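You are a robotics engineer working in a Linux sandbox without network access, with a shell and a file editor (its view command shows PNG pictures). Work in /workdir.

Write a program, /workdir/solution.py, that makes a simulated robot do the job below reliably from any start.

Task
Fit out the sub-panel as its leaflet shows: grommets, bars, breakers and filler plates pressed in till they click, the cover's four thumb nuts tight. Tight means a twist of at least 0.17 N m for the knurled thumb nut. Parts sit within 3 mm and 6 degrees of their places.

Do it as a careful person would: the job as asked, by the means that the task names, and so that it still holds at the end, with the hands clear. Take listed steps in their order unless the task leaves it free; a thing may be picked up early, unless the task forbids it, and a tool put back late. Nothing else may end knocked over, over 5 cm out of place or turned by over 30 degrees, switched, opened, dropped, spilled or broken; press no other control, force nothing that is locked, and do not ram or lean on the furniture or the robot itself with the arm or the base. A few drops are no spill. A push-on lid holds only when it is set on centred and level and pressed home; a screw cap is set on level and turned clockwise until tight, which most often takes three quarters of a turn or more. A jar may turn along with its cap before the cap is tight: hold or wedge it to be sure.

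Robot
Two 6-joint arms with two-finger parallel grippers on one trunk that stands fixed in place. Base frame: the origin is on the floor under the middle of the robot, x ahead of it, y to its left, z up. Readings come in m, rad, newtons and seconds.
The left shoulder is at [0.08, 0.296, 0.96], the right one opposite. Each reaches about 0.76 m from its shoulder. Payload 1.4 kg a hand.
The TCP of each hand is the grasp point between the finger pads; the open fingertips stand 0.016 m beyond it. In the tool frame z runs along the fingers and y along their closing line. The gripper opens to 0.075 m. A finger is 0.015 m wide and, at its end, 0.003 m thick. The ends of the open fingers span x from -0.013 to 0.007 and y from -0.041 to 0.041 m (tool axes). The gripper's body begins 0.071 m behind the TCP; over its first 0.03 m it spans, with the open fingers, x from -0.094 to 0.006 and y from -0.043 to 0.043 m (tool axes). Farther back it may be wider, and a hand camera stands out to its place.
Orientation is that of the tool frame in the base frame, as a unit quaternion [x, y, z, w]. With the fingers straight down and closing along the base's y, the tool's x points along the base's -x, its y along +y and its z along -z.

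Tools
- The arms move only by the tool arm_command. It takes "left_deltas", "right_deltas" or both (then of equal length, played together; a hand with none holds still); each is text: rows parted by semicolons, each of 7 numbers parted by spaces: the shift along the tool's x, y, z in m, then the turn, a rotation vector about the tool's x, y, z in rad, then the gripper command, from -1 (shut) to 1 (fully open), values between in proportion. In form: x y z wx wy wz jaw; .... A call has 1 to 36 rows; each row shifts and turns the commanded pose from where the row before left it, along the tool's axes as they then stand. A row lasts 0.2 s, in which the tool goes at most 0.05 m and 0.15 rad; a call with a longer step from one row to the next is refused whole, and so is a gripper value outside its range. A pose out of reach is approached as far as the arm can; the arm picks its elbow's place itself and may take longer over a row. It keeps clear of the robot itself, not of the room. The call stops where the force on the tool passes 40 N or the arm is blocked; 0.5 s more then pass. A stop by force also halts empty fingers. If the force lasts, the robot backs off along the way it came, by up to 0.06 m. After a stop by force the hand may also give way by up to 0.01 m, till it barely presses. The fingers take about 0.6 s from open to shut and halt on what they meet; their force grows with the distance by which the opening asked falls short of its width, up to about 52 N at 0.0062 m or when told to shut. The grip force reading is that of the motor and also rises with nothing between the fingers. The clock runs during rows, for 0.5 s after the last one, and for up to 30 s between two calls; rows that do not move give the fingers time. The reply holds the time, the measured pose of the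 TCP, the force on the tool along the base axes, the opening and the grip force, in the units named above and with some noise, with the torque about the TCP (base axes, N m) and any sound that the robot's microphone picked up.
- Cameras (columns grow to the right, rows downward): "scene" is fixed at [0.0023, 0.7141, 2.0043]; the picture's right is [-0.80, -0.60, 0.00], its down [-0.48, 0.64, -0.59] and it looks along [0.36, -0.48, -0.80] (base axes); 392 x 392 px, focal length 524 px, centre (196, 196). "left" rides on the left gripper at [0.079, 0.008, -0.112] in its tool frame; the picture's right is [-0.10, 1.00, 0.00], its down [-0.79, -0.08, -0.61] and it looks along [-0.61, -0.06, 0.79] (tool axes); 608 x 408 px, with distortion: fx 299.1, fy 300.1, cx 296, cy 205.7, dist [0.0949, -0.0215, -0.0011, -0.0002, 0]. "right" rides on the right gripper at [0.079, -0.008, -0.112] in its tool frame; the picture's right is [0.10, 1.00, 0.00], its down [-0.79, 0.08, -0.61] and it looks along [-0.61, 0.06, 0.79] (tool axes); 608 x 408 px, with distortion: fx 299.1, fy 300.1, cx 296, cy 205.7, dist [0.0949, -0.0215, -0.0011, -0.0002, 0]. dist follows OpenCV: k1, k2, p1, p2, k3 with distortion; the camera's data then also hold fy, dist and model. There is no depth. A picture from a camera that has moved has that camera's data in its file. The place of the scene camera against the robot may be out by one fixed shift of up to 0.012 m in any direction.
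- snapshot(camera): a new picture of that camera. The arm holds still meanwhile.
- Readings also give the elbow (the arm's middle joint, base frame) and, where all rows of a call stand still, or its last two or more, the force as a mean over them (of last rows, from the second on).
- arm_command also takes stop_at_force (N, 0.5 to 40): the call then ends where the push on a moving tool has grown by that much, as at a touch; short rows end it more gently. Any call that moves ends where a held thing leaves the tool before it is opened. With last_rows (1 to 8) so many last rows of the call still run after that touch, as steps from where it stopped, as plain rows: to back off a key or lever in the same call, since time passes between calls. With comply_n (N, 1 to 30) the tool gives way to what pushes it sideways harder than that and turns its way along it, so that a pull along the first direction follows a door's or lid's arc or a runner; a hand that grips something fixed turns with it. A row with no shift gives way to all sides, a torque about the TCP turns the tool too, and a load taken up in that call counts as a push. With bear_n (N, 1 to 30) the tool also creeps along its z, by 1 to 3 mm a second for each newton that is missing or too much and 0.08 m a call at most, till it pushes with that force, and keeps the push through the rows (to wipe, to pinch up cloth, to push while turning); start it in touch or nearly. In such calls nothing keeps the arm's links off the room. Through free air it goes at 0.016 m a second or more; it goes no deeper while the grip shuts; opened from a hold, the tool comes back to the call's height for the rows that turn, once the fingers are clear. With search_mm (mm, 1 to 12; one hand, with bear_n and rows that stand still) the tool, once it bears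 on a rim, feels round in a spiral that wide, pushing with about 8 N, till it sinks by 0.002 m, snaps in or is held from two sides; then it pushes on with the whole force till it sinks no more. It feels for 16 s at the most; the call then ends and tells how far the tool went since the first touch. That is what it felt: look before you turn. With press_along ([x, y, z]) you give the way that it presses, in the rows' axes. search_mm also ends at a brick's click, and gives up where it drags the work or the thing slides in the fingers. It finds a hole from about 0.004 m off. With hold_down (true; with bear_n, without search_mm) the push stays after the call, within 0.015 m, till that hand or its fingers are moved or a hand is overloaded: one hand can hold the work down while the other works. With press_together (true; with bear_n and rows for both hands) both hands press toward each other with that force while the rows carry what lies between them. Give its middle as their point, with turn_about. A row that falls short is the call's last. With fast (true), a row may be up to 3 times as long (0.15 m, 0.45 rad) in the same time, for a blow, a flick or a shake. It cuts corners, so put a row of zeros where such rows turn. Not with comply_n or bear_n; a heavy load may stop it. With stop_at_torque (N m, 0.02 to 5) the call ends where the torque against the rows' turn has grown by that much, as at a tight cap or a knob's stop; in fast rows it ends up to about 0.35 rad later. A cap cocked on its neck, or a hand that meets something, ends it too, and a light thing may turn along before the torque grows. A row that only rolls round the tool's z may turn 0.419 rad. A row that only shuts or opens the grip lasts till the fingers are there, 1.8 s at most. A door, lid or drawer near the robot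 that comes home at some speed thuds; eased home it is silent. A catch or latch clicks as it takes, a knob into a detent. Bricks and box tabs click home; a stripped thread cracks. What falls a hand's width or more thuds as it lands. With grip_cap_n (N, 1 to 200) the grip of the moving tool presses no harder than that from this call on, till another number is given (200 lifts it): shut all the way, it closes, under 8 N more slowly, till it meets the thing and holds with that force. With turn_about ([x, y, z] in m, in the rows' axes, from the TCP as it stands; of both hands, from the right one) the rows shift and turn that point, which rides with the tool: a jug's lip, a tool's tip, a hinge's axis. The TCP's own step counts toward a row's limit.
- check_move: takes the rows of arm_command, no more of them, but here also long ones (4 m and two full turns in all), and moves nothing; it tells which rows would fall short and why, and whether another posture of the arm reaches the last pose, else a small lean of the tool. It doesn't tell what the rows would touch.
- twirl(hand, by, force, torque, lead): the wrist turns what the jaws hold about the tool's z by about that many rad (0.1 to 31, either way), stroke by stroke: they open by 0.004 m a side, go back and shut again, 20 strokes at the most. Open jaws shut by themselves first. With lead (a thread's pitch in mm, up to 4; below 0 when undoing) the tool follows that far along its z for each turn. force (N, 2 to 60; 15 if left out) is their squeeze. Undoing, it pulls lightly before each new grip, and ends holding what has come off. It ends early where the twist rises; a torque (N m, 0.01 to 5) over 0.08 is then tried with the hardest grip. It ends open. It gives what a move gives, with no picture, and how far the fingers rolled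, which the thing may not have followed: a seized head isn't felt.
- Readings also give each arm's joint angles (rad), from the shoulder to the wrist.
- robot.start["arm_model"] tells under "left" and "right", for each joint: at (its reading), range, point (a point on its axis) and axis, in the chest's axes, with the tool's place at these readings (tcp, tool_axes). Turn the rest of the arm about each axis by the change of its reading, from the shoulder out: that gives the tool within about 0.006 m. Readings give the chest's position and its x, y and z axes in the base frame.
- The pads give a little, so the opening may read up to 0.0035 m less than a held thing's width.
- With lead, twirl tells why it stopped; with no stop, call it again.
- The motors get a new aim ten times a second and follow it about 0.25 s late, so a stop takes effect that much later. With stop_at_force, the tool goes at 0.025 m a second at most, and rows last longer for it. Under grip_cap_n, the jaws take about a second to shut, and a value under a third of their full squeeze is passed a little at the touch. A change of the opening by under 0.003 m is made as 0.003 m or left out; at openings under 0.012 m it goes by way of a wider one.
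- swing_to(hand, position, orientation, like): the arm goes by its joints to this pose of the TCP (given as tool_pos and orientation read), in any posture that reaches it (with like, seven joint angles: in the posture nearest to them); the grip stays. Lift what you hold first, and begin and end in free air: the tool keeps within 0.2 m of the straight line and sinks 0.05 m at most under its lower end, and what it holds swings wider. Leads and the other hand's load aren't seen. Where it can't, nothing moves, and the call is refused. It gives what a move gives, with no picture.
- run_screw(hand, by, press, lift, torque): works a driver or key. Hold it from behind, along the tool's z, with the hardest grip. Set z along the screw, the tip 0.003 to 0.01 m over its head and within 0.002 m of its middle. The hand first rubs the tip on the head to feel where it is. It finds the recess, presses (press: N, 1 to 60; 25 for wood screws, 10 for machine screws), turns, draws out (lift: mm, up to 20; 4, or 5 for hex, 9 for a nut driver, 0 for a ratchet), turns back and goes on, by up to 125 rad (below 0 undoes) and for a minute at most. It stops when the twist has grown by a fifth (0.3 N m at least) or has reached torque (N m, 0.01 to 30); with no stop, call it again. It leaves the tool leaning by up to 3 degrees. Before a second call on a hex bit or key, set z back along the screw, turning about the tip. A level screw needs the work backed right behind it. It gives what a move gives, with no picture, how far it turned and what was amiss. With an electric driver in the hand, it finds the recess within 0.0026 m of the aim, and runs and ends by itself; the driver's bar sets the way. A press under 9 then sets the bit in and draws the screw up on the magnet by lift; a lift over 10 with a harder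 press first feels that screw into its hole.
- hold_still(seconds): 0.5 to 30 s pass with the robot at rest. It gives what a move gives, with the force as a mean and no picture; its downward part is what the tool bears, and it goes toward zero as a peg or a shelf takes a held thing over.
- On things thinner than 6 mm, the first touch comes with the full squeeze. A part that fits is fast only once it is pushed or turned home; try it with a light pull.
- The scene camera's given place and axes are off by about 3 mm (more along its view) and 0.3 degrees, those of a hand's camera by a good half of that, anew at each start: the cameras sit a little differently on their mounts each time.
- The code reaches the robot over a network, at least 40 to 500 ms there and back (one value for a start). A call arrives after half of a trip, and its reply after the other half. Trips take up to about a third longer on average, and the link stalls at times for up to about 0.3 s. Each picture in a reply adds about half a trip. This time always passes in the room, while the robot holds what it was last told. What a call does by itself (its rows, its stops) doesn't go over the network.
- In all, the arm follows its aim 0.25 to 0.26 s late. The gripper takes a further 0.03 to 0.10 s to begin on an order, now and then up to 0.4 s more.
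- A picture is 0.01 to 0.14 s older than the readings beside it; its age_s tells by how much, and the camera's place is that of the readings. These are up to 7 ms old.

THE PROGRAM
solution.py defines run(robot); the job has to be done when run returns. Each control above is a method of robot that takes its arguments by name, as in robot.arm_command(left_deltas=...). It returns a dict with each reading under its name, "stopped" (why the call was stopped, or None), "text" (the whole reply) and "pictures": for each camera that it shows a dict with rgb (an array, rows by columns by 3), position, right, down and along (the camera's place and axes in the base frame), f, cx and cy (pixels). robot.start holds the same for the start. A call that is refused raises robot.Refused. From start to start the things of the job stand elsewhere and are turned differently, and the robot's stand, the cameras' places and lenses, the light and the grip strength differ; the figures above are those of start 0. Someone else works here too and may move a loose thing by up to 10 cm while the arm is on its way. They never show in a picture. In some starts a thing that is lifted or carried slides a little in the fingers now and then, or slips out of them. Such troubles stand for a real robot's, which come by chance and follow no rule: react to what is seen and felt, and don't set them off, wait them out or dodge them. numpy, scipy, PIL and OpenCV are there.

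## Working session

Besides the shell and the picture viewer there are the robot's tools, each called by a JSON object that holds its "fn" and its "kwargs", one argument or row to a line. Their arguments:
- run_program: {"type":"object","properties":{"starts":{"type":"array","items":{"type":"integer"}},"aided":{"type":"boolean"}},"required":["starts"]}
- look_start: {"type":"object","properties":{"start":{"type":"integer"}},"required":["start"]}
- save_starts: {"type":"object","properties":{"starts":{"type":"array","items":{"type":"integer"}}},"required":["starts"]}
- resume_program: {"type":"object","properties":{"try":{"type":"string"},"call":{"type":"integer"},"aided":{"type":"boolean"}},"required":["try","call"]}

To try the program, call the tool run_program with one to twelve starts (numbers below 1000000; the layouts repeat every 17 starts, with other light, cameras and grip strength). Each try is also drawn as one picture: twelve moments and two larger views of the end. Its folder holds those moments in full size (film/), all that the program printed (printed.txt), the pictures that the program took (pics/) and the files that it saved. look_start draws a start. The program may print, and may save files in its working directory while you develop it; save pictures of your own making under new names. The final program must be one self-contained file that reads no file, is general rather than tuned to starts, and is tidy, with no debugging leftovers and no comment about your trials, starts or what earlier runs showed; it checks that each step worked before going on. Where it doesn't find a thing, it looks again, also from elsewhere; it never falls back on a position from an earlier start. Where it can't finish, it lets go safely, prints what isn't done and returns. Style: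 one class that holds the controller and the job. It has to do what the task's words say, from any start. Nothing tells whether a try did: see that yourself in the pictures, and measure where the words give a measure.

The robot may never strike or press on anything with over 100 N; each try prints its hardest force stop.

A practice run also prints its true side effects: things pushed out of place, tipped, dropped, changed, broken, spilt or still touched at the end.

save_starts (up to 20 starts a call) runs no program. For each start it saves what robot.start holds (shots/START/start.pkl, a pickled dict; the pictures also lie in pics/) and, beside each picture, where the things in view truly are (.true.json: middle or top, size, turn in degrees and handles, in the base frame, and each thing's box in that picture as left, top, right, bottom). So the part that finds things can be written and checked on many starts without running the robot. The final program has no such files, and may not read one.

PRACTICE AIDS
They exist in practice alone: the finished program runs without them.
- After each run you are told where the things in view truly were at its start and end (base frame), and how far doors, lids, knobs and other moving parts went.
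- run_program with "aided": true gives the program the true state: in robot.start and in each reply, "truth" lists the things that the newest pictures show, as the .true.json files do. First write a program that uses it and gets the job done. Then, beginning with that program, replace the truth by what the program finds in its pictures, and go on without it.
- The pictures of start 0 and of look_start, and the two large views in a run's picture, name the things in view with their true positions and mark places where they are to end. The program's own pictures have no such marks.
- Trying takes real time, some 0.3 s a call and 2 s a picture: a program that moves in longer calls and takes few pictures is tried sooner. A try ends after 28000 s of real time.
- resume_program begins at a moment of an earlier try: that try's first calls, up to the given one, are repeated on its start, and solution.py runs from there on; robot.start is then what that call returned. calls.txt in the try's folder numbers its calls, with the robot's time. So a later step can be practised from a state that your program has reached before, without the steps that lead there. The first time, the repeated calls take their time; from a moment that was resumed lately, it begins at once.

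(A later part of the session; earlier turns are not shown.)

```bash
cd /workdir; cat src/a_geom.py src/b_vision.py
```

```text
"""Fit out the sub-panel: grommets, bars, breakers, cover, thumb nuts and filler plates.

Everything is found by fitting solid models to the hand cameras' pictures. The panel also serves as the
target on which the arms' readings are calibrated. Poses are 4 x 4 matrices in metres; models are drawn in mm.
"""
from functools import lru_cache
from types import SimpleNamespace as NS

import cv2
import numpy as np
from scipy.spatial import ConvexHull
from scipy.spatial.transform import Rotation

# ---------------------------------------------------------------- poses

X, Y, Z = 0, 1, 2
UP = np.array([0.0, 0.0, 1.0])


def frame(shift=(0, 0, 0), turn=(0, 0, 0)):
    shift, turn = np.broadcast_arrays(np.asarray(shift, float), np.asarray(turn, float))
    T = np.zeros(shift.shape[:-1] + (4, 4))
    T[..., :3, :3] = Rotation.from_rotvec(turn.reshape(-1, 3).copy()).as_matrix().reshape(T[..., :3, :3].shape)
    T[..., :3, 3], T[..., 3, 3] = shift, 1
    return T


def about(axis, angle):
    angle = np.asarray(angle, float)
    T = np.zeros(angle.shape + (4, 4))
    i, j = (axis + 1) % 3, (axis + 2) % 3
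    T[..., axis, axis] = T[..., 3, 3] = 1
    T[..., i, i] = T[..., j, j] = np.cos(angle)
    T[..., j, i] = np.sin(angle)
    T[..., i, j] = -T[..., j, i]
    return T


def inv(T):
    out = np.zeros_like(T)
    out[..., :3, :3] = np.swapaxes(T[..., :3, :3], -1, -2)
    out[..., :3, 3] = -(out[..., :3, :3] @ T[..., :3, 3:])[..., 0]
    out[..., 3, 3] = 1
    return out


def put(T, points):
    """Points (n, 3) carried by one pose or by each of a stack of poses; one point by one pose."""
    points = np.asarray(points, float)
    shift = T[..., :3, 3] if points.ndim == 1 else T[..., None, :3, 3]
    return points @ np.swapaxes(T[..., :3, :3], -1, -2) + shift


def twist(T):
    """A pose as its shift and rotation vector."""
    turn = Rotation.from_matrix(T[..., :3, :3].reshape(-1, 3, 3)).as_rotvec()
    return np.concatenate([T[..., :3, 3], turn.reshape(T.shape[:-2] + (3,))], -1)


def untwist(v):
    return frame(v[..., :3], v[..., 3:])


def flat_poses(rows, height):
    """Level poses from rows of x, y and yaw."""
    T = about(Z, rows[..., 2])
    T[..., :2, 3], T[..., Z, 3] = rows[..., :2], height
    return T


def lifted(T, height):
    return frame(np.multiply.outer(height, UP)) @ T


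def aimed(at, heading, lean, roll=0):
    """A tool pose with the fingers leaning from straight down toward a heading."""
    return frame(at) @ about(Z, heading) @ about(Y, np.pi - lean) @ about(Z, roll)


def norm(v):
    return np.linalg.norm(v, axis=-1)


def grid(*axes):
    return np.stack(np.meshgrid(*axes, indexing='ij'), -1).reshape(-1, len(axes))


def settle_fit(misses, x, trusted):
    """Robust least squares for a nearly linear problem; the first `trusted` misses are never outliers."""
    for _ in range(2):
        r = misses(x)
        J = np.array([misses(x + d) - r for d in 1e-5 * np.eye(len(x))]).T * 1e5
        w = np.ones(len(r))
        for _ in range(8):
            d = -np.linalg.solve(J.T @ (J * w[:, None]), J.T @ (w * r))
            w[trusted:] = 1 / (1 + ((r + J @ d)[trusted:] / 2.5) ** 2)
        x = x + d
    return x


# ---------------------------------------------------------------- the arm

AXES = (Z, Y, Y, Y, X, Z)
JOINTS = [0, 1, 3, 4, 5, 6]
MASSES = ((1, (0, 0, 0.13), 1.2), (2, (-0.04, 0, 0.12), 0.9), (3, (0, 0, 0.04), 0.4), (4, (0, 0, 0.02), 0.4),
          (5, (0, 0, 0.07), 0.6))


def arm_geometry(model, chest):
    """Links and limits of an arm, with its joints counted from the upright posture."""
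    at, axis, point, limits = (np.array(model[key])[JOINTS] for key in ('at', 'axis', 'point', 'range'))
    side = np.sign(axis[0, Z])
    sign, zero = np.array([side, 1, 1, 1, side, side]), np.array([0, 0, 0, 0, np.pi / 2, 0])
    q = (at - zero) * sign
    point = np.vstack([point, model['tcp']]) + chest
    point[4] = point[5] = point[5] + axis[5] * ((point[4] - point[5]) @ axis[5])
    links, T = [], np.eye(4)
    for i in range(7):
        links.append(put(inv(T), point[i]))
        T = T @ frame(links[-1]) @ (about(AXES[i], q[i]) if i < 6 else np.eye(4))
    limits = np.sort((limits - zero[:, None]) * sign[:, None], 1)
    return NS(links=np.array(links), shifts=frame(links), limits=limits, sign=sign, zero=zero)


def link_frames(arm, q):
    T, out = np.eye(4), []
    for i in range(6):
        T = T @ arm.shifts[i] @ about(AXES[i], q[..., i])
        out.append(T)
    return out + [T @ arm.shifts[6]]


def forward(arm, q):
    return link_frames(arm, q)[6]


def inverse(arm, T):
    L, R = arm.links, T[..., :3, :3]
    wrist = T[..., :3, 3] - R @ L[6] - L[0]
    q0 = np.arctan2(wrist[..., Y], wrist[..., X])
    M = about(Z, -q0)[..., :3, :3] @ R
    pitch = np.arctan2(M[..., 0, 2], M[..., 2, 2]) % (2 * np.pi)
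    r = np.hypot(wrist[..., X], wrist[..., Y]) - L[1, X] - L[4, Z] * np.sin(pitch)
    h = wrist[..., Z] - L[1, Z] - L[4, Z] * np.cos(pitch)
    upper, fore = L[2, Z], np.hypot(L[3, X], L[3, Z])
    elbow = np.arccos(((r * r + h * h - upper ** 2 - fore ** 2) / (2 * upper * fore)).clip(-1, 1))
    q1 = np.arctan2(r, h) - np.arctan2(fore * np.sin(elbow), upper + fore * np.cos(elbow))
    q2 = elbow + np.arctan2(-L[3, X], L[3, Z])
    return np.stack([q0, q1, q2, pitch - q1 - q2, -np.arcsin(M[..., 1, 2].clip(-1, 1)),
                     np.arctan2(M[..., 1, 0], M[..., 1, 1])], -1)


def slack(arm, q):
    """How far a posture is from the joints' limits and from a stretched elbow."""
    return np.minimum(np.minimum(q - arm.limits[:, 0], arm.limits[:, 1] - q).min(-1), q[..., 2] - 0.45)


def sag(arm, q):
    """What the joints give under the arm's weight, unseen by the motors."""
    F = link_frames(arm, q)
    torque = np.zeros(q.shape)
    for j in (3, 4):
        for link, centre, mass in MASSES:
            if link >= j:
                lever = F[link][..., :3, :3] @ np.array(centre) + F[link][..., :3, 3] - F[j][..., :3, 3]
                torque[..., j] -= (np.cross(lever, 9.81 * mass * UP) * F[j][..., :3, AXES[j]]).sum(-1)
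    return np.array([0, 0, 0, 0.009, 0, 0]) * torque + np.array([0, 0, 0, 0.002, 0.004, 0]) * np.tanh(torque / 0.1)


# ---------------------------------------------------------------- solid models and their fit to pictures

PAINTS = dict(wood=(165, 130, 92), board=(140, 100, 50), steel=(128, 128, 130), black=(48, 45, 42), hole=(40, 28, 16),
              copper=(215, 120, 65), white=(205, 198, 185), metal=(175, 172, 166), green=(40, 120, 50),
              red=(190, 45, 40), blue=(45, 85, 175), brass=(200, 155, 50), yellow=(215, 160, 25), hand=(55, 53, 50))
PAINT = {name: i for i, name in enumerate(PAINTS)}
COLOURS = [PAINT[name] for name in ('green', 'red', 'blue', 'yellow', 'copper')]
TINT = np.log(np.array(list(PAINTS.values()), float) + 20)
OPPONENT = np.array([[1 / 3, 1 / 3, 1 / 3], [0.9, -0.9, 0], [0.45, 0.45, -0.9]])


def solid(paint, corners, step=2.5, edges=True):
    """A convex solid, with marks spread along its edges."""
    pts = np.array(corners, float) / 1000
    hull = ConvexHull(pts)
    planes, face = np.unique(np.round(hull.equations, 6) + 0.0, axis=0, return_inverse=True)
    marks = []
    for i, neighbours in enumerate(hull.neighbors if edges else []):
        for j in neighbours:
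            if i < j and face[i] != face[j]:
                a, b = pts[list(set(hull.simplices[i]) & set(hull.simplices[j]))]
                count = max(1, round(norm(b - a) * 1000 / step))
                for t in (np.arange(count) + 0.5) / count:
                    marks.append([*(a + t * (b - a)), *(b - a) / norm(b - a), *planes[face[i], :3], *planes[face[j], :3]])
    low, high = pts.min(0), pts.max(0)
    return NS(paint=PAINT[paint], planes=planes, pts=pts, faces=pts[hull.simplices], normals=hull.equations[:, :3],
              low=low, high=high, radius=norm(pts - (low + high) / 2).max(), marks=np.array(marks).reshape(-1, 12))


def box(paint, x, y, z, **options):
    """x and y are spans, or lengths about zero."""
    x, y = [(-v / 2, v / 2) if np.isscalar(v) else v for v in (x, y)]
    return solid(paint, grid(x, y, z), **options)


def rod(paint, at, diameter, span, axis=Z, sides=16, **options):
    angle = (np.arange(sides) + 0.5) * 2 * np.pi / sides
    radius = np.resize(diameter, 2) / 2 / np.cos(np.pi / sides) ** 0.67
    pts = np.array([(at[0] + r * np.cos(a), at[1] + r * np.sin(a), h) for a in angle for r, h in zip(radius, span)])
    return solid(paint, pts[:, {Z: [0, 1, 2], Y: [0, 2, 1]}[axis]], **options)


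def shape(solids):
    low, high = np.min([s.low for s in solids], 0), np.max([s.high for s in solids], 0)
    return NS(solids=solids, marks=np.vstack([s.marks for s in solids]), low=low, high=high, corners=grid(*zip(low, high)),
              owner=np.concatenate([np.full(len(s.marks), i) for i, s in enumerate(solids)]),
              mids=np.array([(s.low + s.high) / 2 for s in solids]), radii=np.array([s.radius for s in solids]))


def shell(solids, spacing):
    """Points all over the surface of some solids."""
    pts = [s.pts for s in solids]
    for corners in np.vstack([s.faces for s in solids]):
        n = int(np.ceil(2 * norm(corners - np.roll(corners, 1, 0)).max() / spacing))
        share = grid(np.arange(n + 1), np.arange(n + 1)) / n
        pts.append(corners[0] + share[share.sum(1) <= 1] @ (corners[1:] - corners[0]))
    pts = np.vstack(pts)
    return pts[np.unique(np.round(pts / spacing), axis=0, return_index=True)[1]]


def gaps(things, pts, far=0.02):
    """How far each point is from the nearest of a list of (shape, pose); below zero inside one."""
    flat = pts.reshape(-1, 3)
    out, low, high = np.full(len(flat), far), flat.min(0, initial=9) - far, flat.max(0, initial=-9) + far
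    for model, T in things:
        corners = put(T, model.corners)
        if (corners.min(0) < high).all() and (corners.max(0) > low).all():
            local = put(inv(T), flat)
            near = np.flatnonzero(((local > model.low - far) & (local < model.high + far)).all(1))
            local = local[near].T
            out[near] = np.min([out[near]] + [(s.planes[:, :3] @ local + s.planes[:, 3:]).max(0)
                                              for s in model.solids if s.high[Z] - s.low[Z] > 2e-4], 0)
    return out.reshape(pts.shape[:-1])


def cast(scene, rays):
    """The nearest hit of each camera ray on a list of (shape, pose in the camera's frame)."""
    n = len(rays)
    hit = NS(depth=np.full(n, 9.0), thing=np.full(n, -1), solid=np.full(n, -1), paint=np.full(n, -1),
             normal=np.zeros((n, 3)))
    length2 = (rays ** 2).sum(1)
    for k, (model, T) in enumerate(scene):
        eye, local = -T[:3, 3] @ T[:3, :3], rays @ T[:3, :3]
        rel = model.mids - eye
        near = (rel ** 2).sum(1)[:, None] - np.maximum(rel @ local.T, 0) ** 2 / length2 < model.radii[:, None] ** 2
        for i in np.flatnonzero(near.any(1)):
            s, idx = model.solids[i], np.flatnonzero(near[i])
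            slope = s.planes[:, :3] @ local[idx].T + 1e-12
            t = -(s.planes[:, :3] @ eye + s.planes[:, 3])[:, None] / slope
            enter = np.where(slope < 0, t, -9)
            first = enter.max(0)
            ok = (first < np.where(slope > 0, t, 9).min(0)) & (first > 0) & (first < hit.depth[idx])
            if ok.any():
                idx = idx[ok]
                hit.depth[idx], hit.thing[idx], hit.solid[idx], hit.paint[idx] = first[ok], k, i, s.paint
                hit.normal[idx] = s.planes[enter[:, ok].argmax(0), :3] @ T[:3, :3].T
    return hit


def develop(picture):
    """A picture freed of its distortion, with the camera's pose as it was read."""
    (h, w), f, centre = picture['rgb'].shape[:2], picture['f'], np.array([picture['cx'], picture['cy']])
    lens = np.array([[f, 0, centre[0]], [0, picture.get('fy', f), centre[1]], [0, 0, 1]])
    f *= 1.06
    ideal = np.array([[f, 0, centre[0]], [0, f, centre[1]], [0, 0, 1]])
    distortion = np.array(picture.get('dist', np.zeros(5)), float)
    mx, my = cv2.initUndistortRectifyMap(lens, distortion, None, ideal, (w, h), cv2.CV_32FC1)
    rgb = cv2.remap(picture['rgb'].astype(np.float32), mx, my, cv2.INTER_CUBIC, borderMode=cv2.BORDER_REPLICATE)
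    axes = Rotation.from_matrix(np.array([picture[key] for key in ('right', 'down', 'along')]).T)
    return NS(log=np.log(cv2.GaussianBlur(rgb.clip(0, 255), (0, 0), 0.8) + 20), f=f, centre=centre, size=np.array([w, h]),
              rgb=rgb.clip(0, 255).astype(np.uint8),  #dbg
              valid=(mx > 1) & (mx < w - 2) & (my > 3) & (my < h - 2), read=frame(picture['position'], axes.as_rotvec()))


def pixels(view, P):
    return P[..., :2] / np.maximum(P[..., 2:], 1e-3) * view.f + view.centre


def rays_at(view, uv):
    return np.c_[(uv - view.centre) / view.f, np.ones(len(uv))]


def sample(image, uv):
    flat = np.asarray(uv, np.float32).reshape(-1, 2)
    where = np.vstack([flat, np.zeros((256 - len(flat) % 256, 2), np.float32)]).reshape(-1, 256, 2)
    out = cv2.remap(image, where, None, cv2.INTER_LINEAR, borderMode=cv2.BORDER_REPLICATE)
    return out.reshape(-1, *image.shape[2:])[:len(flat)].reshape(*uv.shape[:-1], *image.shape[2:])


def outline(view, model, T, others=()):
    """The edge marks of a model that the camera can see, with the colour step expected across each."""
    m, R = model.marks, T[:3, :3]
    P = put(T, m[:, :3])
    front_a, front_b = (m[:, 6:9] @ R.T * P).sum(1) < 0, (m[:, 9:] @ R.T * P).sum(1) < 0
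    smooth = (m[:, 6:9] * m[:, 9:]).sum(1) > 0.85
    uv = pixels(view, P)
    inside = (P[:, Z] > 0.02) & (uv > 3).all(1) & (uv < view.size - 4).all(1)
    idx = np.flatnonzero(np.where(smooth, front_a != front_b, front_a | front_b) & inside)
    idx = idx[view.valid[uv[idx, 1].astype(int), uv[idx, 0].astype(int)]]
    P, uv = P[idx], uv[idx]
    along = pixels(view, P + m[idx, 3:6] @ R.T * 1e-3) - uv
    span = norm(along) + 1e-9
    normal = along[:, ::-1] * (-1, 1) / span[:, None]
    hit = cast([(model, T), *others], rays_at(view, np.vstack([uv + normal * d for d in (-0.15, 0.15, -2, 2)])))
    thing, owner, depth, paint, face = (a.reshape(4, len(idx), *a.shape[1:])
                                        for a in (hit.thing, hit.solid, hit.depth, hit.paint, hit.normal))
    before = depth < P[:, Z] - 0.002
    own = ((thing[:2] == 0) & (owner[:2] == model.owner[idx]) & (np.abs(depth[:2] - P[:, Z]) < 0.002)).any(0)
    covered = before[:2].any(0) | ((thing[2:] != 0) & before[2:]).any(0)
    differs = (paint[2] != paint[3]) | ((face[2] * face[3]).sum(1) < 0.8) | (np.abs(depth[2] - depth[3]) > 0.012)
    clean = (paint[0] == paint[2]) & (paint[1] == paint[3])
    keep = own & ~covered & differs & clean & (span > 0.25e-3 * view.f / P[:, Z])
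    step = np.where((paint[2:] >= 0).all(0)[:, None], TINT[paint[3]] - TINT[paint[2]], 0) @ OPPONENT.T
    return NS(idx=idx[keep], pts=m[idx[keep], :3], normal=normal[keep], step=step[keep], uv=uv[keep])


def matches(view, marks, uv, reach):
    """For each mark: how far across its edge the picture's edge lies, and how sure that is."""
    t = np.arange(-reach - 1.5, reach + 1.6, 0.5)
    profile = sample(view.log, uv[:, None] + marks.normal[:, None] * t[:, None]) @ OPPONENT.T
    slope, t = profile[:, 2:] - profile[:, :-2], t[1:-1]
    size = norm(marks.step)[:, None]
    signed = np.maximum((slope * (marks.step / (size + 1e-9))[:, None]).sum(2), 0)
    r = np.where(size > 0.45, signed, np.abs(slope[..., 0]))
    peak = (r[:, 1:-1] >= r[:, :-2]) & (r[:, 1:-1] > r[:, 2:])
    merit = peak * np.sqrt(r[:, 1:-1]) * np.exp(-0.5 * (t[1:-1] / (0.8 * reach)) ** 2)
    k, found = merit.argmax(1) + 1, merit.max(1) > 0
    a, b, c = (r[np.arange(len(k)), k + d] for d in (-1, 0, 1))
    offset = t[k] + 0.25 * (a - c) / np.minimum(a - 2 * b + c, -1e-6)
    return found * offset, found * b ** 2 / (b ** 2 + 0.04 ** 2)


def jacobian(view, T, marks):
    """Pixels across each edge per small shift and turn of the model in its own axes."""
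    P = put(T, marks.pts)
    g = np.c_[marks.normal, -(marks.normal * P[:, :2]).sum(1) / P[:, Z]] * (view.f / P[:, 2:]) @ T[:3, :3]
    return np.c_[g, np.cross(marks.pts, g)]


def fit(view, model, T, others=(), prior=None, reaches=(8, 5, 3, 2, 1.5), centre=None):
    """Draw a model's pose in the camera's frame onto the picture's edges; None if too little of it shows."""
    prior = stiffness(0.02, 0.2) if prior is None else prior
    back = inv(T if centre is None else centre)
    for reach in reaches:
        marks = outline(view, model, T, others)
        if len(marks.idx) < 10:
            return None
        for _ in range(3):
            offset, sure = matches(view, marks, pixels(view, put(T, marks.pts)), reach)
            J, away, d = jacobian(view, T, marks), twist(back @ T), np.zeros(6)
            for scale in (reach, reach / 2, reach / 3):
                w = sure / (1 + ((offset - J @ d) / scale) ** 2) ** 2 / 4
                info = J.T @ (J * w[:, None])
                d = np.linalg.solve(info + prior, J.T @ (w * offset) - prior @ away)
            T = T @ untwist(d)
    good = sure * np.exp(-0.5 * ((offset - J @ d) / 0.7) ** 2)
    return NS(T=T, info=info, score=good.mean(), count=len(good), marks=marks, good=good)


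def stiffness(shift, turn, at=np.eye(4)):
    """The information matrix of a pose that is known to within these spreads at a frame that it carries."""
    carry = np.kron(np.eye(2), at[:3, :3].T) @ np.block([[np.eye(3), np.cross(at[:3, 3], np.eye(3))], [np.zeros((3, 3)), np.eye(3)]])
    return carry.T @ np.diag(1 / np.r_[np.resize(shift, 3), np.resize(turn, 3)] ** 2) @ carry


# Lightness, warmth and greenness of each paint against the table's wood, and their spreads.
LOOKS = dict(wood=((-0.05, 0, 0), (0.22, 0.06, 0.015)), board=((-0.34, 0.12, 0.02), (0.2, 0.07, 0.017)),
             steel=((-0.1, -0.33, -0.025), (0.34, 0.08, 0.013)), black=((-0.55, -0.32, -0.022), (0.42, 0.1, 0.013)),
             hole=((-1.3, 0.1, -0.01), (0.25, 0.15, 0.035)), copper=((-0.1, 0.35, -0.06), (0.35, 0.18, 0.035)),
             white=((0.35, -0.28, -0.013), (0.22, 0.07, 0.012)), metal=((0.2, -0.33, -0.02), (0.28, 0.07, 0.012)),
             green=((-0.35, -0.36, 0.35), (0.45, 0.13, 0.11)), red=((-0.2, 0.42, -0.35), (0.45, 0.26, 0.11)),
             blue=((-0.15, -0.97, -0.08), (0.4, 0.25, 0.035)), brass=((0, 0.37, 0.16), (0.4, 0.12, 0.05)),
             yellow=((0, 0.55, 0.23), (0.27, 0.22, 0.08)), hand=((-0.8, -0.2, -0.02), (0.25, 0.09, 0.015)))
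COARSE = 2


def coarse_pixels(view):
    return grid(np.arange(0, view.size[1], COARSE), np.arange(0, view.size[0], COARSE))[:, ::-1].astype(float)


def rate_paints(view):
    """How well each paint suits each pixel of a coarse grid; the table in the picture sets the white balance."""
    features = view.log[::COARSE, ::COARSE] @ np.array([[1 / 3, 1, -0.5], [1 / 3, 0, 1], [1 / 3, -1, -0.5]])
    rays = rays_at(view, coarse_pixels(view)) @ view.pose[:3, :3].T
    spot = view.pose[:3, 3] + rays * ((TABLE_Z - view.pose[Z, 3]) / np.minimum(rays[:, 2:], -1e-3))
    near = (np.abs(spot[:, :2] - (0.45, 0)) < (0.3, 0.55)).all(1).reshape(features.shape[:2])
    seen = features[near & view.valid[::COARSE, ::COARSE]]
    wood = np.array([4.9, 0.38, 0.03])
    for spread in ((1, 0.12, 0.05), (1, 0.1, 0.04), (0.5, 0.08, 0.03), (0.5, 0.06, 0.02), (0.4, 0.05, 0.02)):
        w = np.exp(-0.5 * (((seen - wood) / spread) ** 2).sum(1))
        wood = (w @ seen + wood) / (w.sum() + 1)
    view.features, view.wood = features - wood, wood  #dbg
    mean, spread = np.array([LOOKS[name] for name in PAINTS], np.float32).transpose(1, 0, 2)
    off = (((features - wood).astype(np.float32)[..., None, :] - mean) / spread) ** 2
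    suits = -2.5 * np.log1p(off.sum(-1) / 4) - 0.3 * np.log(spread.prod(1))
    return np.maximum(suits - suits.max(-1, keepdims=True), -4)


def speckles(model, count):
    """Points spread over a model's open surface: place, normal, paint and the area that each stands for."""
    random, rows = np.random.default_rng(0), []
    areas = [norm(np.cross(s.faces[:, 1] - s.faces[:, 0], s.faces[:, 2] - s.faces[:, 0])) / 2 for s in model.solids]
    worth = [4 if s.paint in COLOURS else 1 for s in model.solids]
    for s, area, k in zip(model.solids, areas, worth):
        n = int(np.ceil(count * k * area.sum() / sum(a.sum() for a in areas)))
        which = np.searchsorted(np.cumsum(area) / area.sum(), (np.arange(n) + 0.5) / n)
        pts = np.einsum('nk,nki->ni', random.dirichlet((1, 1, 1), n), s.faces[which])
        above = pts + s.normals[which] * 4e-4
        free = np.all([(above @ o.planes[:, :3].T + o.planes[:, 3]).max(1) > 0 for o in model.solids], 0)
        rows.append(np.c_[pts, s.normals[which], np.full(n, s.paint), np.full(n, area.sum() / n)][free])
    return np.vstack(rows)


def explain(view, scene, afresh=True):
    """Note on a view's coarse grid the paint and depth that the known things (shape, pose) account for."""
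    size = view.suits.shape[:2]
    if afresh:
        view.depth, view.paint = 9.0 * view.valid[::COARSE, ::COARSE], np.zeros(size, int)
        view.depth[[0, -1]] = view.depth[:, [0, -1]] = 0
        view.gain = view.suits - view.suits[..., :1]
    for model, T in scene:
        T = inv(view.pose) @ T
        corners = put(T, model.corners)
        uv = pixels(view, corners) / COARSE if corners[:, Z].min() > 0.01 else np.array([(0, 0), view.size])
        (u0, v0), (u1, v1) = (np.clip(limit, 0, size[::-1]).astype(int) for limit in (uv.min(0), uv.max(0) + 2))
        v, u = grid(np.arange(v0, v1), np.arange(u0, u1)).T
        hit = cast([(model, T)], rays_at(view, np.c_[u, v] * COARSE))
        near = (hit.thing >= 0) & (hit.depth < view.depth[v, u])
        v, u, paint = v[near], u[near], hit.paint[near]
        view.depth[v, u], view.paint[v, u] = hit.depth[near], paint
        view.gain[v, u] = view.suits[v, u] - view.suits[v, u, paint][:, None]


def gains(view, dots, poses):
    """For each pose: how much better the picture is explained with the thing there, and the pixels seen."""
    T = (inv(view.pose) @ poses).astype(np.float32)
    dots = dots.astype(np.float32)
    P = T[:, :3, :3] @ dots[:, :3].T + T[:, :3, 3:]
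    facing = -(np.einsum('nji,nj->ni', T[:, :3, :3], T[:, :3, 3]) @ dots[:, 3:6].T + (dots[:, :3] * dots[:, 3:6]).sum(1))
    depth = np.maximum(P[:, Z], 0.01)
    u, v = (((P[:, i] / depth * view.f + view.centre[i]) / COARSE + 0.5).clip(0, view.depth.shape[1 - i] - 1).astype(int)
            for i in (X, Y))
    area = np.maximum(facing, 0) * dots[:, 7] * view.f ** 2 / depth ** 3 * (depth < view.depth[v, u] + 0.003)
    return (area * view.gain[v, u, dots[:, 6].astype(int)]).sum(1), area.sum(1)


def edge_gains(view, marks, poses, blur):
    """For each pose in the camera's frame: how much of the expected colour steps the picture shows there."""
    soft = cv2.GaussianBlur(view.log, (0, 0), blur) @ OPPONENT.T.astype(np.float32)
    size = norm(marks.step)
    use = np.flatnonzero(size > 0.45)
    use = use[::len(use) // 160 + 1]
    uv = pixels(view, put(poses, marks.pts[use]))
    step = sample(soft, uv + blur * marks.normal[use]) - sample(soft, uv - blur * marks.normal[use])
    agree = (step * (marks.step[use] / size[use, None])).sum(-1) * sample(view.valid.astype(np.float32), uv)
    return np.sqrt(agree.clip(0)).sum(-1) / max(len(use), 1)
```

```bash
cd /workdir; cat src/c_models.py src/d_parts.py
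```

```text
# ---------------------------------------------------------------- the things of the job

TABLE_Z = 0.74
PANEL_HEIGHT = 18
PITCH, SLOT_Y, SLOT_Z = 26.3, 15.4, 10.6
HOLES = [(-75.2, 81.2), (0, 81.2), (75.2, 81.2)]
SEAT_X, SEAT_Y = 65.2, -64.1
STUDS = [(-147.4, -87.4), (147.4, 87.4), (147.4, -87.4), (-147.4, 87.4)]
RIM = 62.2


def panel_shape():
    """x runs to the right, y to the back, z up from the panel's floor."""
    solids = [box('steel', 330.6, 210.6, (-2.5, 0), step=8), box('board', 361, 236.6, (-PANEL_HEIGHT, -2.5), step=8),
              box('black', 272, (-21.5, 52.3), (0, SLOT_Z), step=5)]
    for s, paint in ((-1, 'white'), (1, 'green')):
        solids += [box('steel', (s * 162.4, s * 165.3), 210.6, (0, RIM), step=6),
                   box('steel', 330.6, (s * 102.4, s * 105.3), (0, RIM), step=6),
                   box('black', 272, (SLOT_Y + s * 32.5, SLOT_Y + s * 36.9), (SLOT_Z, 18), step=5),
                   box(paint, (s * SEAT_X - 49.7, s * SEAT_X + 49.7), (SEAT_Y - 12.7, SEAT_Y + 12.7), (0, 8), step=4)]
    for x, y in STUDS:
        solids += [box('steel', np.sign(x) * np.array([132, 165.3]), np.sign(y) * np.array([72, 105.3]), (RIM - 1, RIM)),
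                   rod('metal', (x, y), 4.9, (RIM, RIM + 18.2))]
    solids += [rod('hole', at, 20.5, (0, 0.1), sides=24) for at in HOLES]
    for k in range(-5, 6):
        x = k * PITCH
        solids.append(box('black', (x - 2.2, x + 2.2), (-21.5, 52.3), (SLOT_Z, 17.5), edges=abs(k) == 5, step=5))
        if k < 5:
            solids.append(box('copper', (x + 6.65, x + 19.65), (24.4, 47.7), (SLOT_Z, SLOT_Z + 0.1), step=3.5))
    return shape(solids)


def finger_solids(side):
    """One finger in the tool's frame, with its pad on y = 0; rows are x, z and its inner and outer y."""
    pieces = [[(-5.7, 15, 0, 2.2), (6.6, 15, 0, 2.2), (7.9, -14, 0, 6.6), (-27, -14, 0, 6.6)],
              [(7.9, -14, 0, 6.6), (-27, -14, 0, 6.6), (8, -55, 2.9, 23.5), (-50, -55, 0, 23.5), (-46, -35, 0, 14)],
              [(8.5, -55, 2, 24), (-98, -46, 0, 24), (-60, -42, 0, 21), (9, -68, 2, 24), (-98, -68, 0, 24)]]
    return [solid('hand', [(x, side * y, z) for x, z, *ys in rows for y in ys], step=2, edges=i < 2)
            for i, rows in enumerate(pieces)]


PANEL = panel_shape()
FINGERS = {side: shape(finger_solids(side)) for side in (-1, 1)}
PALM = shape([box('hand', (-94, 9), 92, (-101, -57), edges=False), rod('hand', (-44, 0), 58, (-165, -101), edges=False)])
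TABLE = shape([box('wood', 2000, 2000, (-20, 0), edges=False)])
TRUNK = shape([box('hand', (-200, 163), 816, (0, 893)), *(rod('hand', (60, y), 146, (0, 1020), sides=8) for y in (-300, 300))])
PANEL_DOTS = speckles(PANEL, 1600)
PANEL_DOTS = PANEL_DOTS[(PANEL_DOTS[:, 5] > 0.5) | (PANEL_DOTS[:, 4] < -0.5)]

# The hand as an obstacle and as points to keep clear; the farther from the fingertips, the more room a point needs.
WRIST = shape(PALM.solids + [box('hand', (-80, -8), 80, (-200, -150)), box('hand', (68, 104), 52, (-144, -106)),
                             box('hand', (-20, 80), 30, (-150, -118))])
PAD = np.array([0, 0, 0.010])
FINGER_POINTS = np.vstack([shell(FINGERS[1].solids[:1], 0.004), shell(FINGERS[1].solids[1:], 0.012)])
HAND_POINTS = np.vstack([FINGER_POINTS, FINGER_POINTS * (1, -1, 1), shell(WRIST.solids, 0.022)])
HAND_SPREAD = np.outer(np.repeat([0.5, -0.5, 0], [len(FINGER_POINTS)] * 2 + [len(HAND_POINTS) - 2 * len(FINGER_POINTS)]), (0, 1, 0))
FINGER_TIPS, TIPS_SPREAD = (a[HAND_POINTS[:, Z] > -0.015] for a in (HAND_POINTS, HAND_SPREAD))
PAD_POINTS = np.array([(x, 0, z) for z in np.arange(15, -15, -1.5) for x in np.arange(6.6, -5.8 + (z - 15) * 0.73, -1.5)]) / 1000
HAND_DOUBT = 0.045 * np.maximum(norm(HAND_POINTS - PAD) - 0.015, 0)


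def hand_shapes(width, T=np.eye(4), body=WRIST):
    gap = (width if width > 0.001 else -0.0015) / 2
    return [(FINGERS[side], T @ frame((0, side * gap, 0))) for side in (-1, 1)] + [(body, T)]


def hand_room(things, tools, widths):
    """The room between a list of (shape, pose) and the hand, at each of its poses and openings."""
    pts = put(tools, HAND_POINTS + np.multiply.outer(widths, HAND_SPREAD))
    return (gaps(things, pts, 0.028) - HAND_DOUBT).min(-1)


DIM = dict(  #dbg
 breaker=dict(w=25.0, l=72.4, fw=18.9, f0=-31.9, f1=31.8, fh=8.5, bh=48.5, nw=23.5, nl=44.9, nh=63.2, tw=16.1, tl=11.5, ty=-1.9, th=75.0, tc=1.0, lw=22.8, l0=8.0, l1=21.5, sy=-29.9, sd=8.8, sh=2.3, cw=11.5, c0=29.5, c1=42.4, extra=26.3),  #dbg
 bar=dict(l=90.0, w=16.0, h=9.5, bl=85.3, bw=11.2, bh=21, hz=15.5, hd=3.8, hp=10.4, sd=6, top=23),  #dbg
 grommet=dict(d=27.0, h=21.0, f=8.9, s=19.3, s0=17.0, c=2.0, hole=11.9),  #dbg
 nut=dict(d=24.0, h=15.0, f=5.3, s=14.0, hole=4.4),  #dbg
 filler=dict(w=25.0, l=54.0, p0=6.0, p1=9.2, fw=20.0, fl=45.2, hw=9.4, hl=27.7, h=19.0),  #dbg
 cover=dict(w=330.0, d=210.0, t=1.5, wx=133.3, w0=-8.2, w1=41.6, yl=149.5, y0=66.8, y1=82.0, ll=201.2, l0=-90.5, l1=-53.8, hl=67.6, h0=-35.5, h1=-24.0, h=22.0, hx=147.3, hy=87.1, hd=8.1))  #dbg


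def breaker_shape(paint, poles, g=None):
    g = NS(**(g or DIM['breaker']))
    more = g.extra * (poles - 1)
    toggle = [(x * (g.tw + more - 2 * c) / 2, g.ty + y * (g.tl - 2 * c) / 2, z) for x, y in grid((-1, 1), (-1, 1))
              for z, c in ((g.nh, 0), (g.th - g.tc, 0), (g.th, g.tc))]
    solids = [box('black', g.w + more, g.l, (g.fh, g.bh)),
              box('black', g.nw + more, g.nl, (g.bh, g.nh)), solid(paint, toggle, step=2),
              box(paint, g.lw + more, (g.l0, g.l1), (g.nh, g.nh + 0.1), step=2)]
    for x in (np.arange(poles) - (poles - 1) / 2) * g.extra:
        solids += [box('black', (x - g.fw / 2, x + g.fw / 2), (g.f0, g.f1), (0, g.fh)), rod('brass', (x, g.sy), g.sd, (g.bh, g.bh + g.sh), sides=12),
                   box('metal', (x - g.cw / 2, x + g.cw / 2), (-g.l / 2 - 0.2, -g.l / 2), (g.c0, g.c1))]
    return shape(solids)


def bar_shape(paint, g=None):
    g = NS(**(g or DIM['bar']))
    solids = [box(paint, g.l, g.w, (0, g.h), step=2), box('metal', g.bl, g.bw, (g.h, g.bh), step=2)]
    for x in (np.arange(8) - 3.5) * g.hp:
        solids += [rod('black', (x, g.hz), g.hd, (-g.bw / 2 - 0.1, g.bw / 2 + 0.1), Y, 8),
                   rod('metal', (x, 0), g.sd, (g.bh, g.top), sides=8, edges=False)]
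    return shape(solids)


def grommet_shape(g=None):
    g = NS(**(g or DIM['grommet']))
    return shape([rod('white', (0, 0), g.s, (0, g.f), sides=24), rod('white', (0, 0), g.d, (g.f, g.h), sides=32),
                  rod('black', (0, 0), g.hole, (g.h, g.h + 0.1))])


def nut_shape(g=None):
    g = NS(**(g or DIM['nut']))
    return shape([rod('metal', (0, 0), g.s, (0, g.f)), rod('metal', (0, 0), g.d, (g.f, g.h), sides=32),
                  rod('black', (0, 0), g.hole, (g.h, g.h + 0.1))])


def filler_shape(g=None):
    g = NS(**(g or DIM['filler']))
    return shape([box('black', g.fw, g.fl, (0, g.p0), step=2), box('black', g.w, g.l, (g.p0, g.p1), step=2),
                  box('black', g.hw, g.hl, (g.p1, g.h), step=2)])


def cover_shape(g=None):
    g = NS(**(g or DIM['cover']))
    top = (g.t, g.t + 0.1)
    solids = [box('steel', g.w, (-g.d / 2, g.w0), (0, g.t), step=5), box('steel', g.w, (g.w1, g.d / 2), (0, g.t), step=5),
              box('steel', (-g.w / 2, -g.wx), (g.w0, g.w1), (0, g.t), step=5),
              box('steel', (g.wx, g.w / 2), (g.w0, g.w1), (0, g.t), step=5),
              box('black', g.hl, (g.h0, g.h1), (g.t, g.h)), box('yellow', g.yl, (g.y0, g.y1), top, step=4),
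              box('white', g.ll, (g.l0, g.l1), top, step=4)]
    return shape(solids + [rod('wood', at, g.hd, top, sides=12) for at in grid((-g.hx, g.hx), (-g.hy, g.hy))])


def lit(dots, pose):
    """The dots that can show when a part rests thus; the shaded sides of light things tell little."""
    up = dots[:, 3:6] @ pose[Z, :3]
    weight = np.where((up > 0.5) | ~np.isin(dots[:, 6], [PAINT['white'], PAINT['metal']]), 1, 0.3)
    return np.c_[dots[:, :7], dots[:, 7] * weight][up > -0.5]


def kind(name, model, count, turns, ways):
    """turns: how many yaws look alike (0: all); ways: the turns that bring it from upright to each way it can rest."""
    corners = np.vstack([s.pts for s in model.solids])
    middle = (model.low + model.high) / 2
    radius = norm((corners - middle)[:, :2]).max()
    dots, few = speckles(model, 60 + 5000 * radius), speckles(model, 1600 * radius)
    poses = [frame(turn=turn) @ frame(-middle) for turn in ways]
    rests = [NS(pose=lifted(T, -put(T, corners)[:, Z].min()), dots=lit(dots, T), few=lit(few, T),
                key=lit(dots[np.isin(dots[:, 6], COLOURS)][::4], T)) for T in poses]
    return NS(name=name, model=model, count=count, turns=turns, rests=rests, middle=middle, radius=radius, few=few,
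              skin=shell(model.solids, radius / 7), step=max(0.007, radius / 10))


UPRIGHT, QUARTER = (0, 0, 0), np.pi / 2
ON_SIDES = [UPRIGHT, (0, QUARTER, 0), (0, -QUARTER, 0)]
KINDS = {k.name: k for k in (
    kind('cover', cover_shape(), 1, 1, [UPRIGHT]),
    kind('30 A breaker', breaker_shape('green', 2), 1, 1, ON_SIDES),
    kind('20 A breaker', breaker_shape('red', 1), 3, 1, ON_SIDES),
    kind('15 A breaker', breaker_shape('blue', 1), 3, 1, ON_SIDES),
    kind('neutral bar', bar_shape('white'), 1, 2, [UPRIGHT, (QUARTER, 0, 0), (-QUARTER, 0, 0)]),
    kind('ground bar', bar_shape('green'), 1, 2, [UPRIGHT, (QUARTER, 0, 0), (-QUARTER, 0, 0)]),
    kind('filler plate', filler_shape(), 2, 2, [UPRIGHT]),
    kind('grommet', grommet_shape(), 3, 0, [UPRIGHT]),
    kind('thumb nut', nut_shape(), 4, 0, [UPRIGHT]))}
FAMILIES = [[kind for name, kind in KINDS.items() if name.endswith(ends)]
            for ends in ('cover', 'breaker', ('bar', 'plate'), ('grommet', 'nut'))]


def sites_of(name):
    """Boxes whose faces the pads can take, each with its closing axis. A part is seated only by the first."""
    g = NS(**DIM[{'plate': 'filler'}.get(name.split()[-1], name.split()[-1])])
    if name.endswith('breaker'):
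        more = g.extra * name.startswith('30')
        toggle = g.tw + more, (g.ty - g.tl / 2, g.ty + g.tl / 2), (g.nh, g.th)
        return [(X, *toggle), (Y, *toggle), (Y, g.nw + more, g.nl, (g.bh, g.nh)), (X, g.w + more, g.l, (g.fh, g.bh)),
                (Z, g.fw + more, (23, 33), (0, g.bh)), (Z, g.fw + more, (-33, -23), (0, g.bh + g.sh)),
                (Z, g.fw + more, (6, 22), (0, g.nh)), (Z, g.fw + more, (-22, -9), (0, g.nh))]
    if name.endswith('bar'):
        return [(Y, span, g.bw, (g.h, g.bh)) for span in (14, (20, 40))] + [(Z, span, g.bw, (0, g.top)) for span in (16, (22, 42))]
    if name == 'cover':
        return [(Y, span, (g.h0, g.h1), (g.t, g.h)) for span in (18, (14, 33), (-33, -14))]
    if name == 'filler plate':
        return [(X, g.hw, 14, (g.p1, g.h))]
    return [(Y, 4, g.d, (max(g.f, g.h - 12), g.h))]


@lru_cache
def grips_of(name):
    """For each site and each way to come at it, the tool's pose on the part that gives the pads the best hold."""
    kind, rows = KINDS[name], []
    part = [(kind.model, np.eye(4))]
    for i, (axis, *spans) in enumerate(sites_of(name)):
        site = box('hand', *spans, edges=False)
        middle, half = (site.low + site.high) / 2, (site.high - site.low) / 2
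        width, plane = 2 * half[axis], np.arange(3) != axis
        shifts = grid(*[np.linspace(-1, 1, 9) * (half[k] + 0.003) if k != axis else [0] for k in range(3)])
        closing = {X: about(Z, QUARTER), Y: np.eye(4), Z: about(X, QUARTER)}[axis]
        for angle, flip in grid(np.radians(np.arange(0, 360, 12 if i else 6)), (0, np.pi) if kind.turns == 1 or i else (0,)):
            tools = frame(middle + shifts) @ closing @ about(Y, angle) @ about(Z, flip) @ frame(-PAD)
            pads, way = put(tools, PAD_POINTS) - middle, tools[0, :3, Z]
            touch = (np.abs(pads) < half + 3e-4)[..., plane].all(-1)
            hold = np.sqrt(np.minimum(touch.sum(1) / (60 if kind.turns else 10), 1)) - 12 * norm(shifts)
            low, high = (kind.model.low, kind.model.high) if i else (site.low, site.high)
            beyond = (pads + middle > high - 0.0015) & (way > 0.4) | (pads + middle < low + 0.0015) & (way < -0.4)
            hold[beyond[..., plane if i else [Z]].any((1, 2))] = 0
            able = np.flatnonzero(hold > 0.3)
            able = able[gaps(part, put(tools[able], FINGER_TIPS + (width + 0.004) * TIPS_SPREAD)).min(-1) > 0.0013]
            if len(able):
                k = able[hold[able].argmax()]
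                if gaps(part, put(tools[k], HAND_POINTS + (width + 0.01) * HAND_SPREAD)).min() > 0.0013:
                    rows.append((tools[k], width, min(1, hold[k] + 0.15), i == 0 and way[Z] < -0.45))
    return NS(**dict(zip(('tool', 'width', 'worth', 'seats'), map(np.array, zip(*rows)))))


def subset(grips, which):
    return NS(**{key: np.asarray(value)[which] for key, value in vars(grips).items()})


def spins(kind):
    """The turns that leave a part looking the same."""
    return about(Z, np.linspace(0, 2 * np.pi, kind.turns or 36, endpoint=False))


def task(name, place, *at):
    return NS(kind=KINDS[name], place=place, seat=frame(np.array(at) / 1000))


def slot(number):
    return (number - 5.5) * PITCH, SLOT_Y


LEAFLET = [*(task('grommet', f'hole {i + 1}', *at, -8.9) for i, at in enumerate(HOLES)),
           task('neutral bar', 'the white seat', -SEAT_X, SEAT_Y, 2), task('ground bar', 'the green seat', SEAT_X, SEAT_Y, 2),
           task('30 A breaker', 'slots 1 and 2', *slot(1.5), SLOT_Z),
           *(task('20 A breaker', f'slot {n}', *slot(n), SLOT_Z) for n in (3, 5, 6)),
           *(task('15 A breaker', f'slot {n}', *slot(n), SLOT_Z) for n in (4, 7, 8)),
           task('cover', 'the studs', 0, 0, RIM),
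           *(task('thumb nut', f'stud {i + 1}', *at, RIM + 1.5) for i, at in enumerate(STUDS)),
           *(task('filler plate', f'slot {n}', *slot(n), RIM - 4.5) for n in (9, 10))]


def overlap(a, b):
    """Whether two parts would take up the same room."""
    for one, other in ((a, b), (b, a)) if norm(a.pose[:3, 3] - b.pose[:3, 3]) < 2 * (a.kind.radius + b.kind.radius) else ():
        pts, model = put(inv(other.pose) @ one.pose, one.kind.few[:, :3]), other.kind.model
        if ((pts > model.low + (0.003, 0.003, -0.001)) & (pts < model.high - (0.003, 0.003, -0.001))).all(1).mean() > 0.15:
            return True
    return False
```

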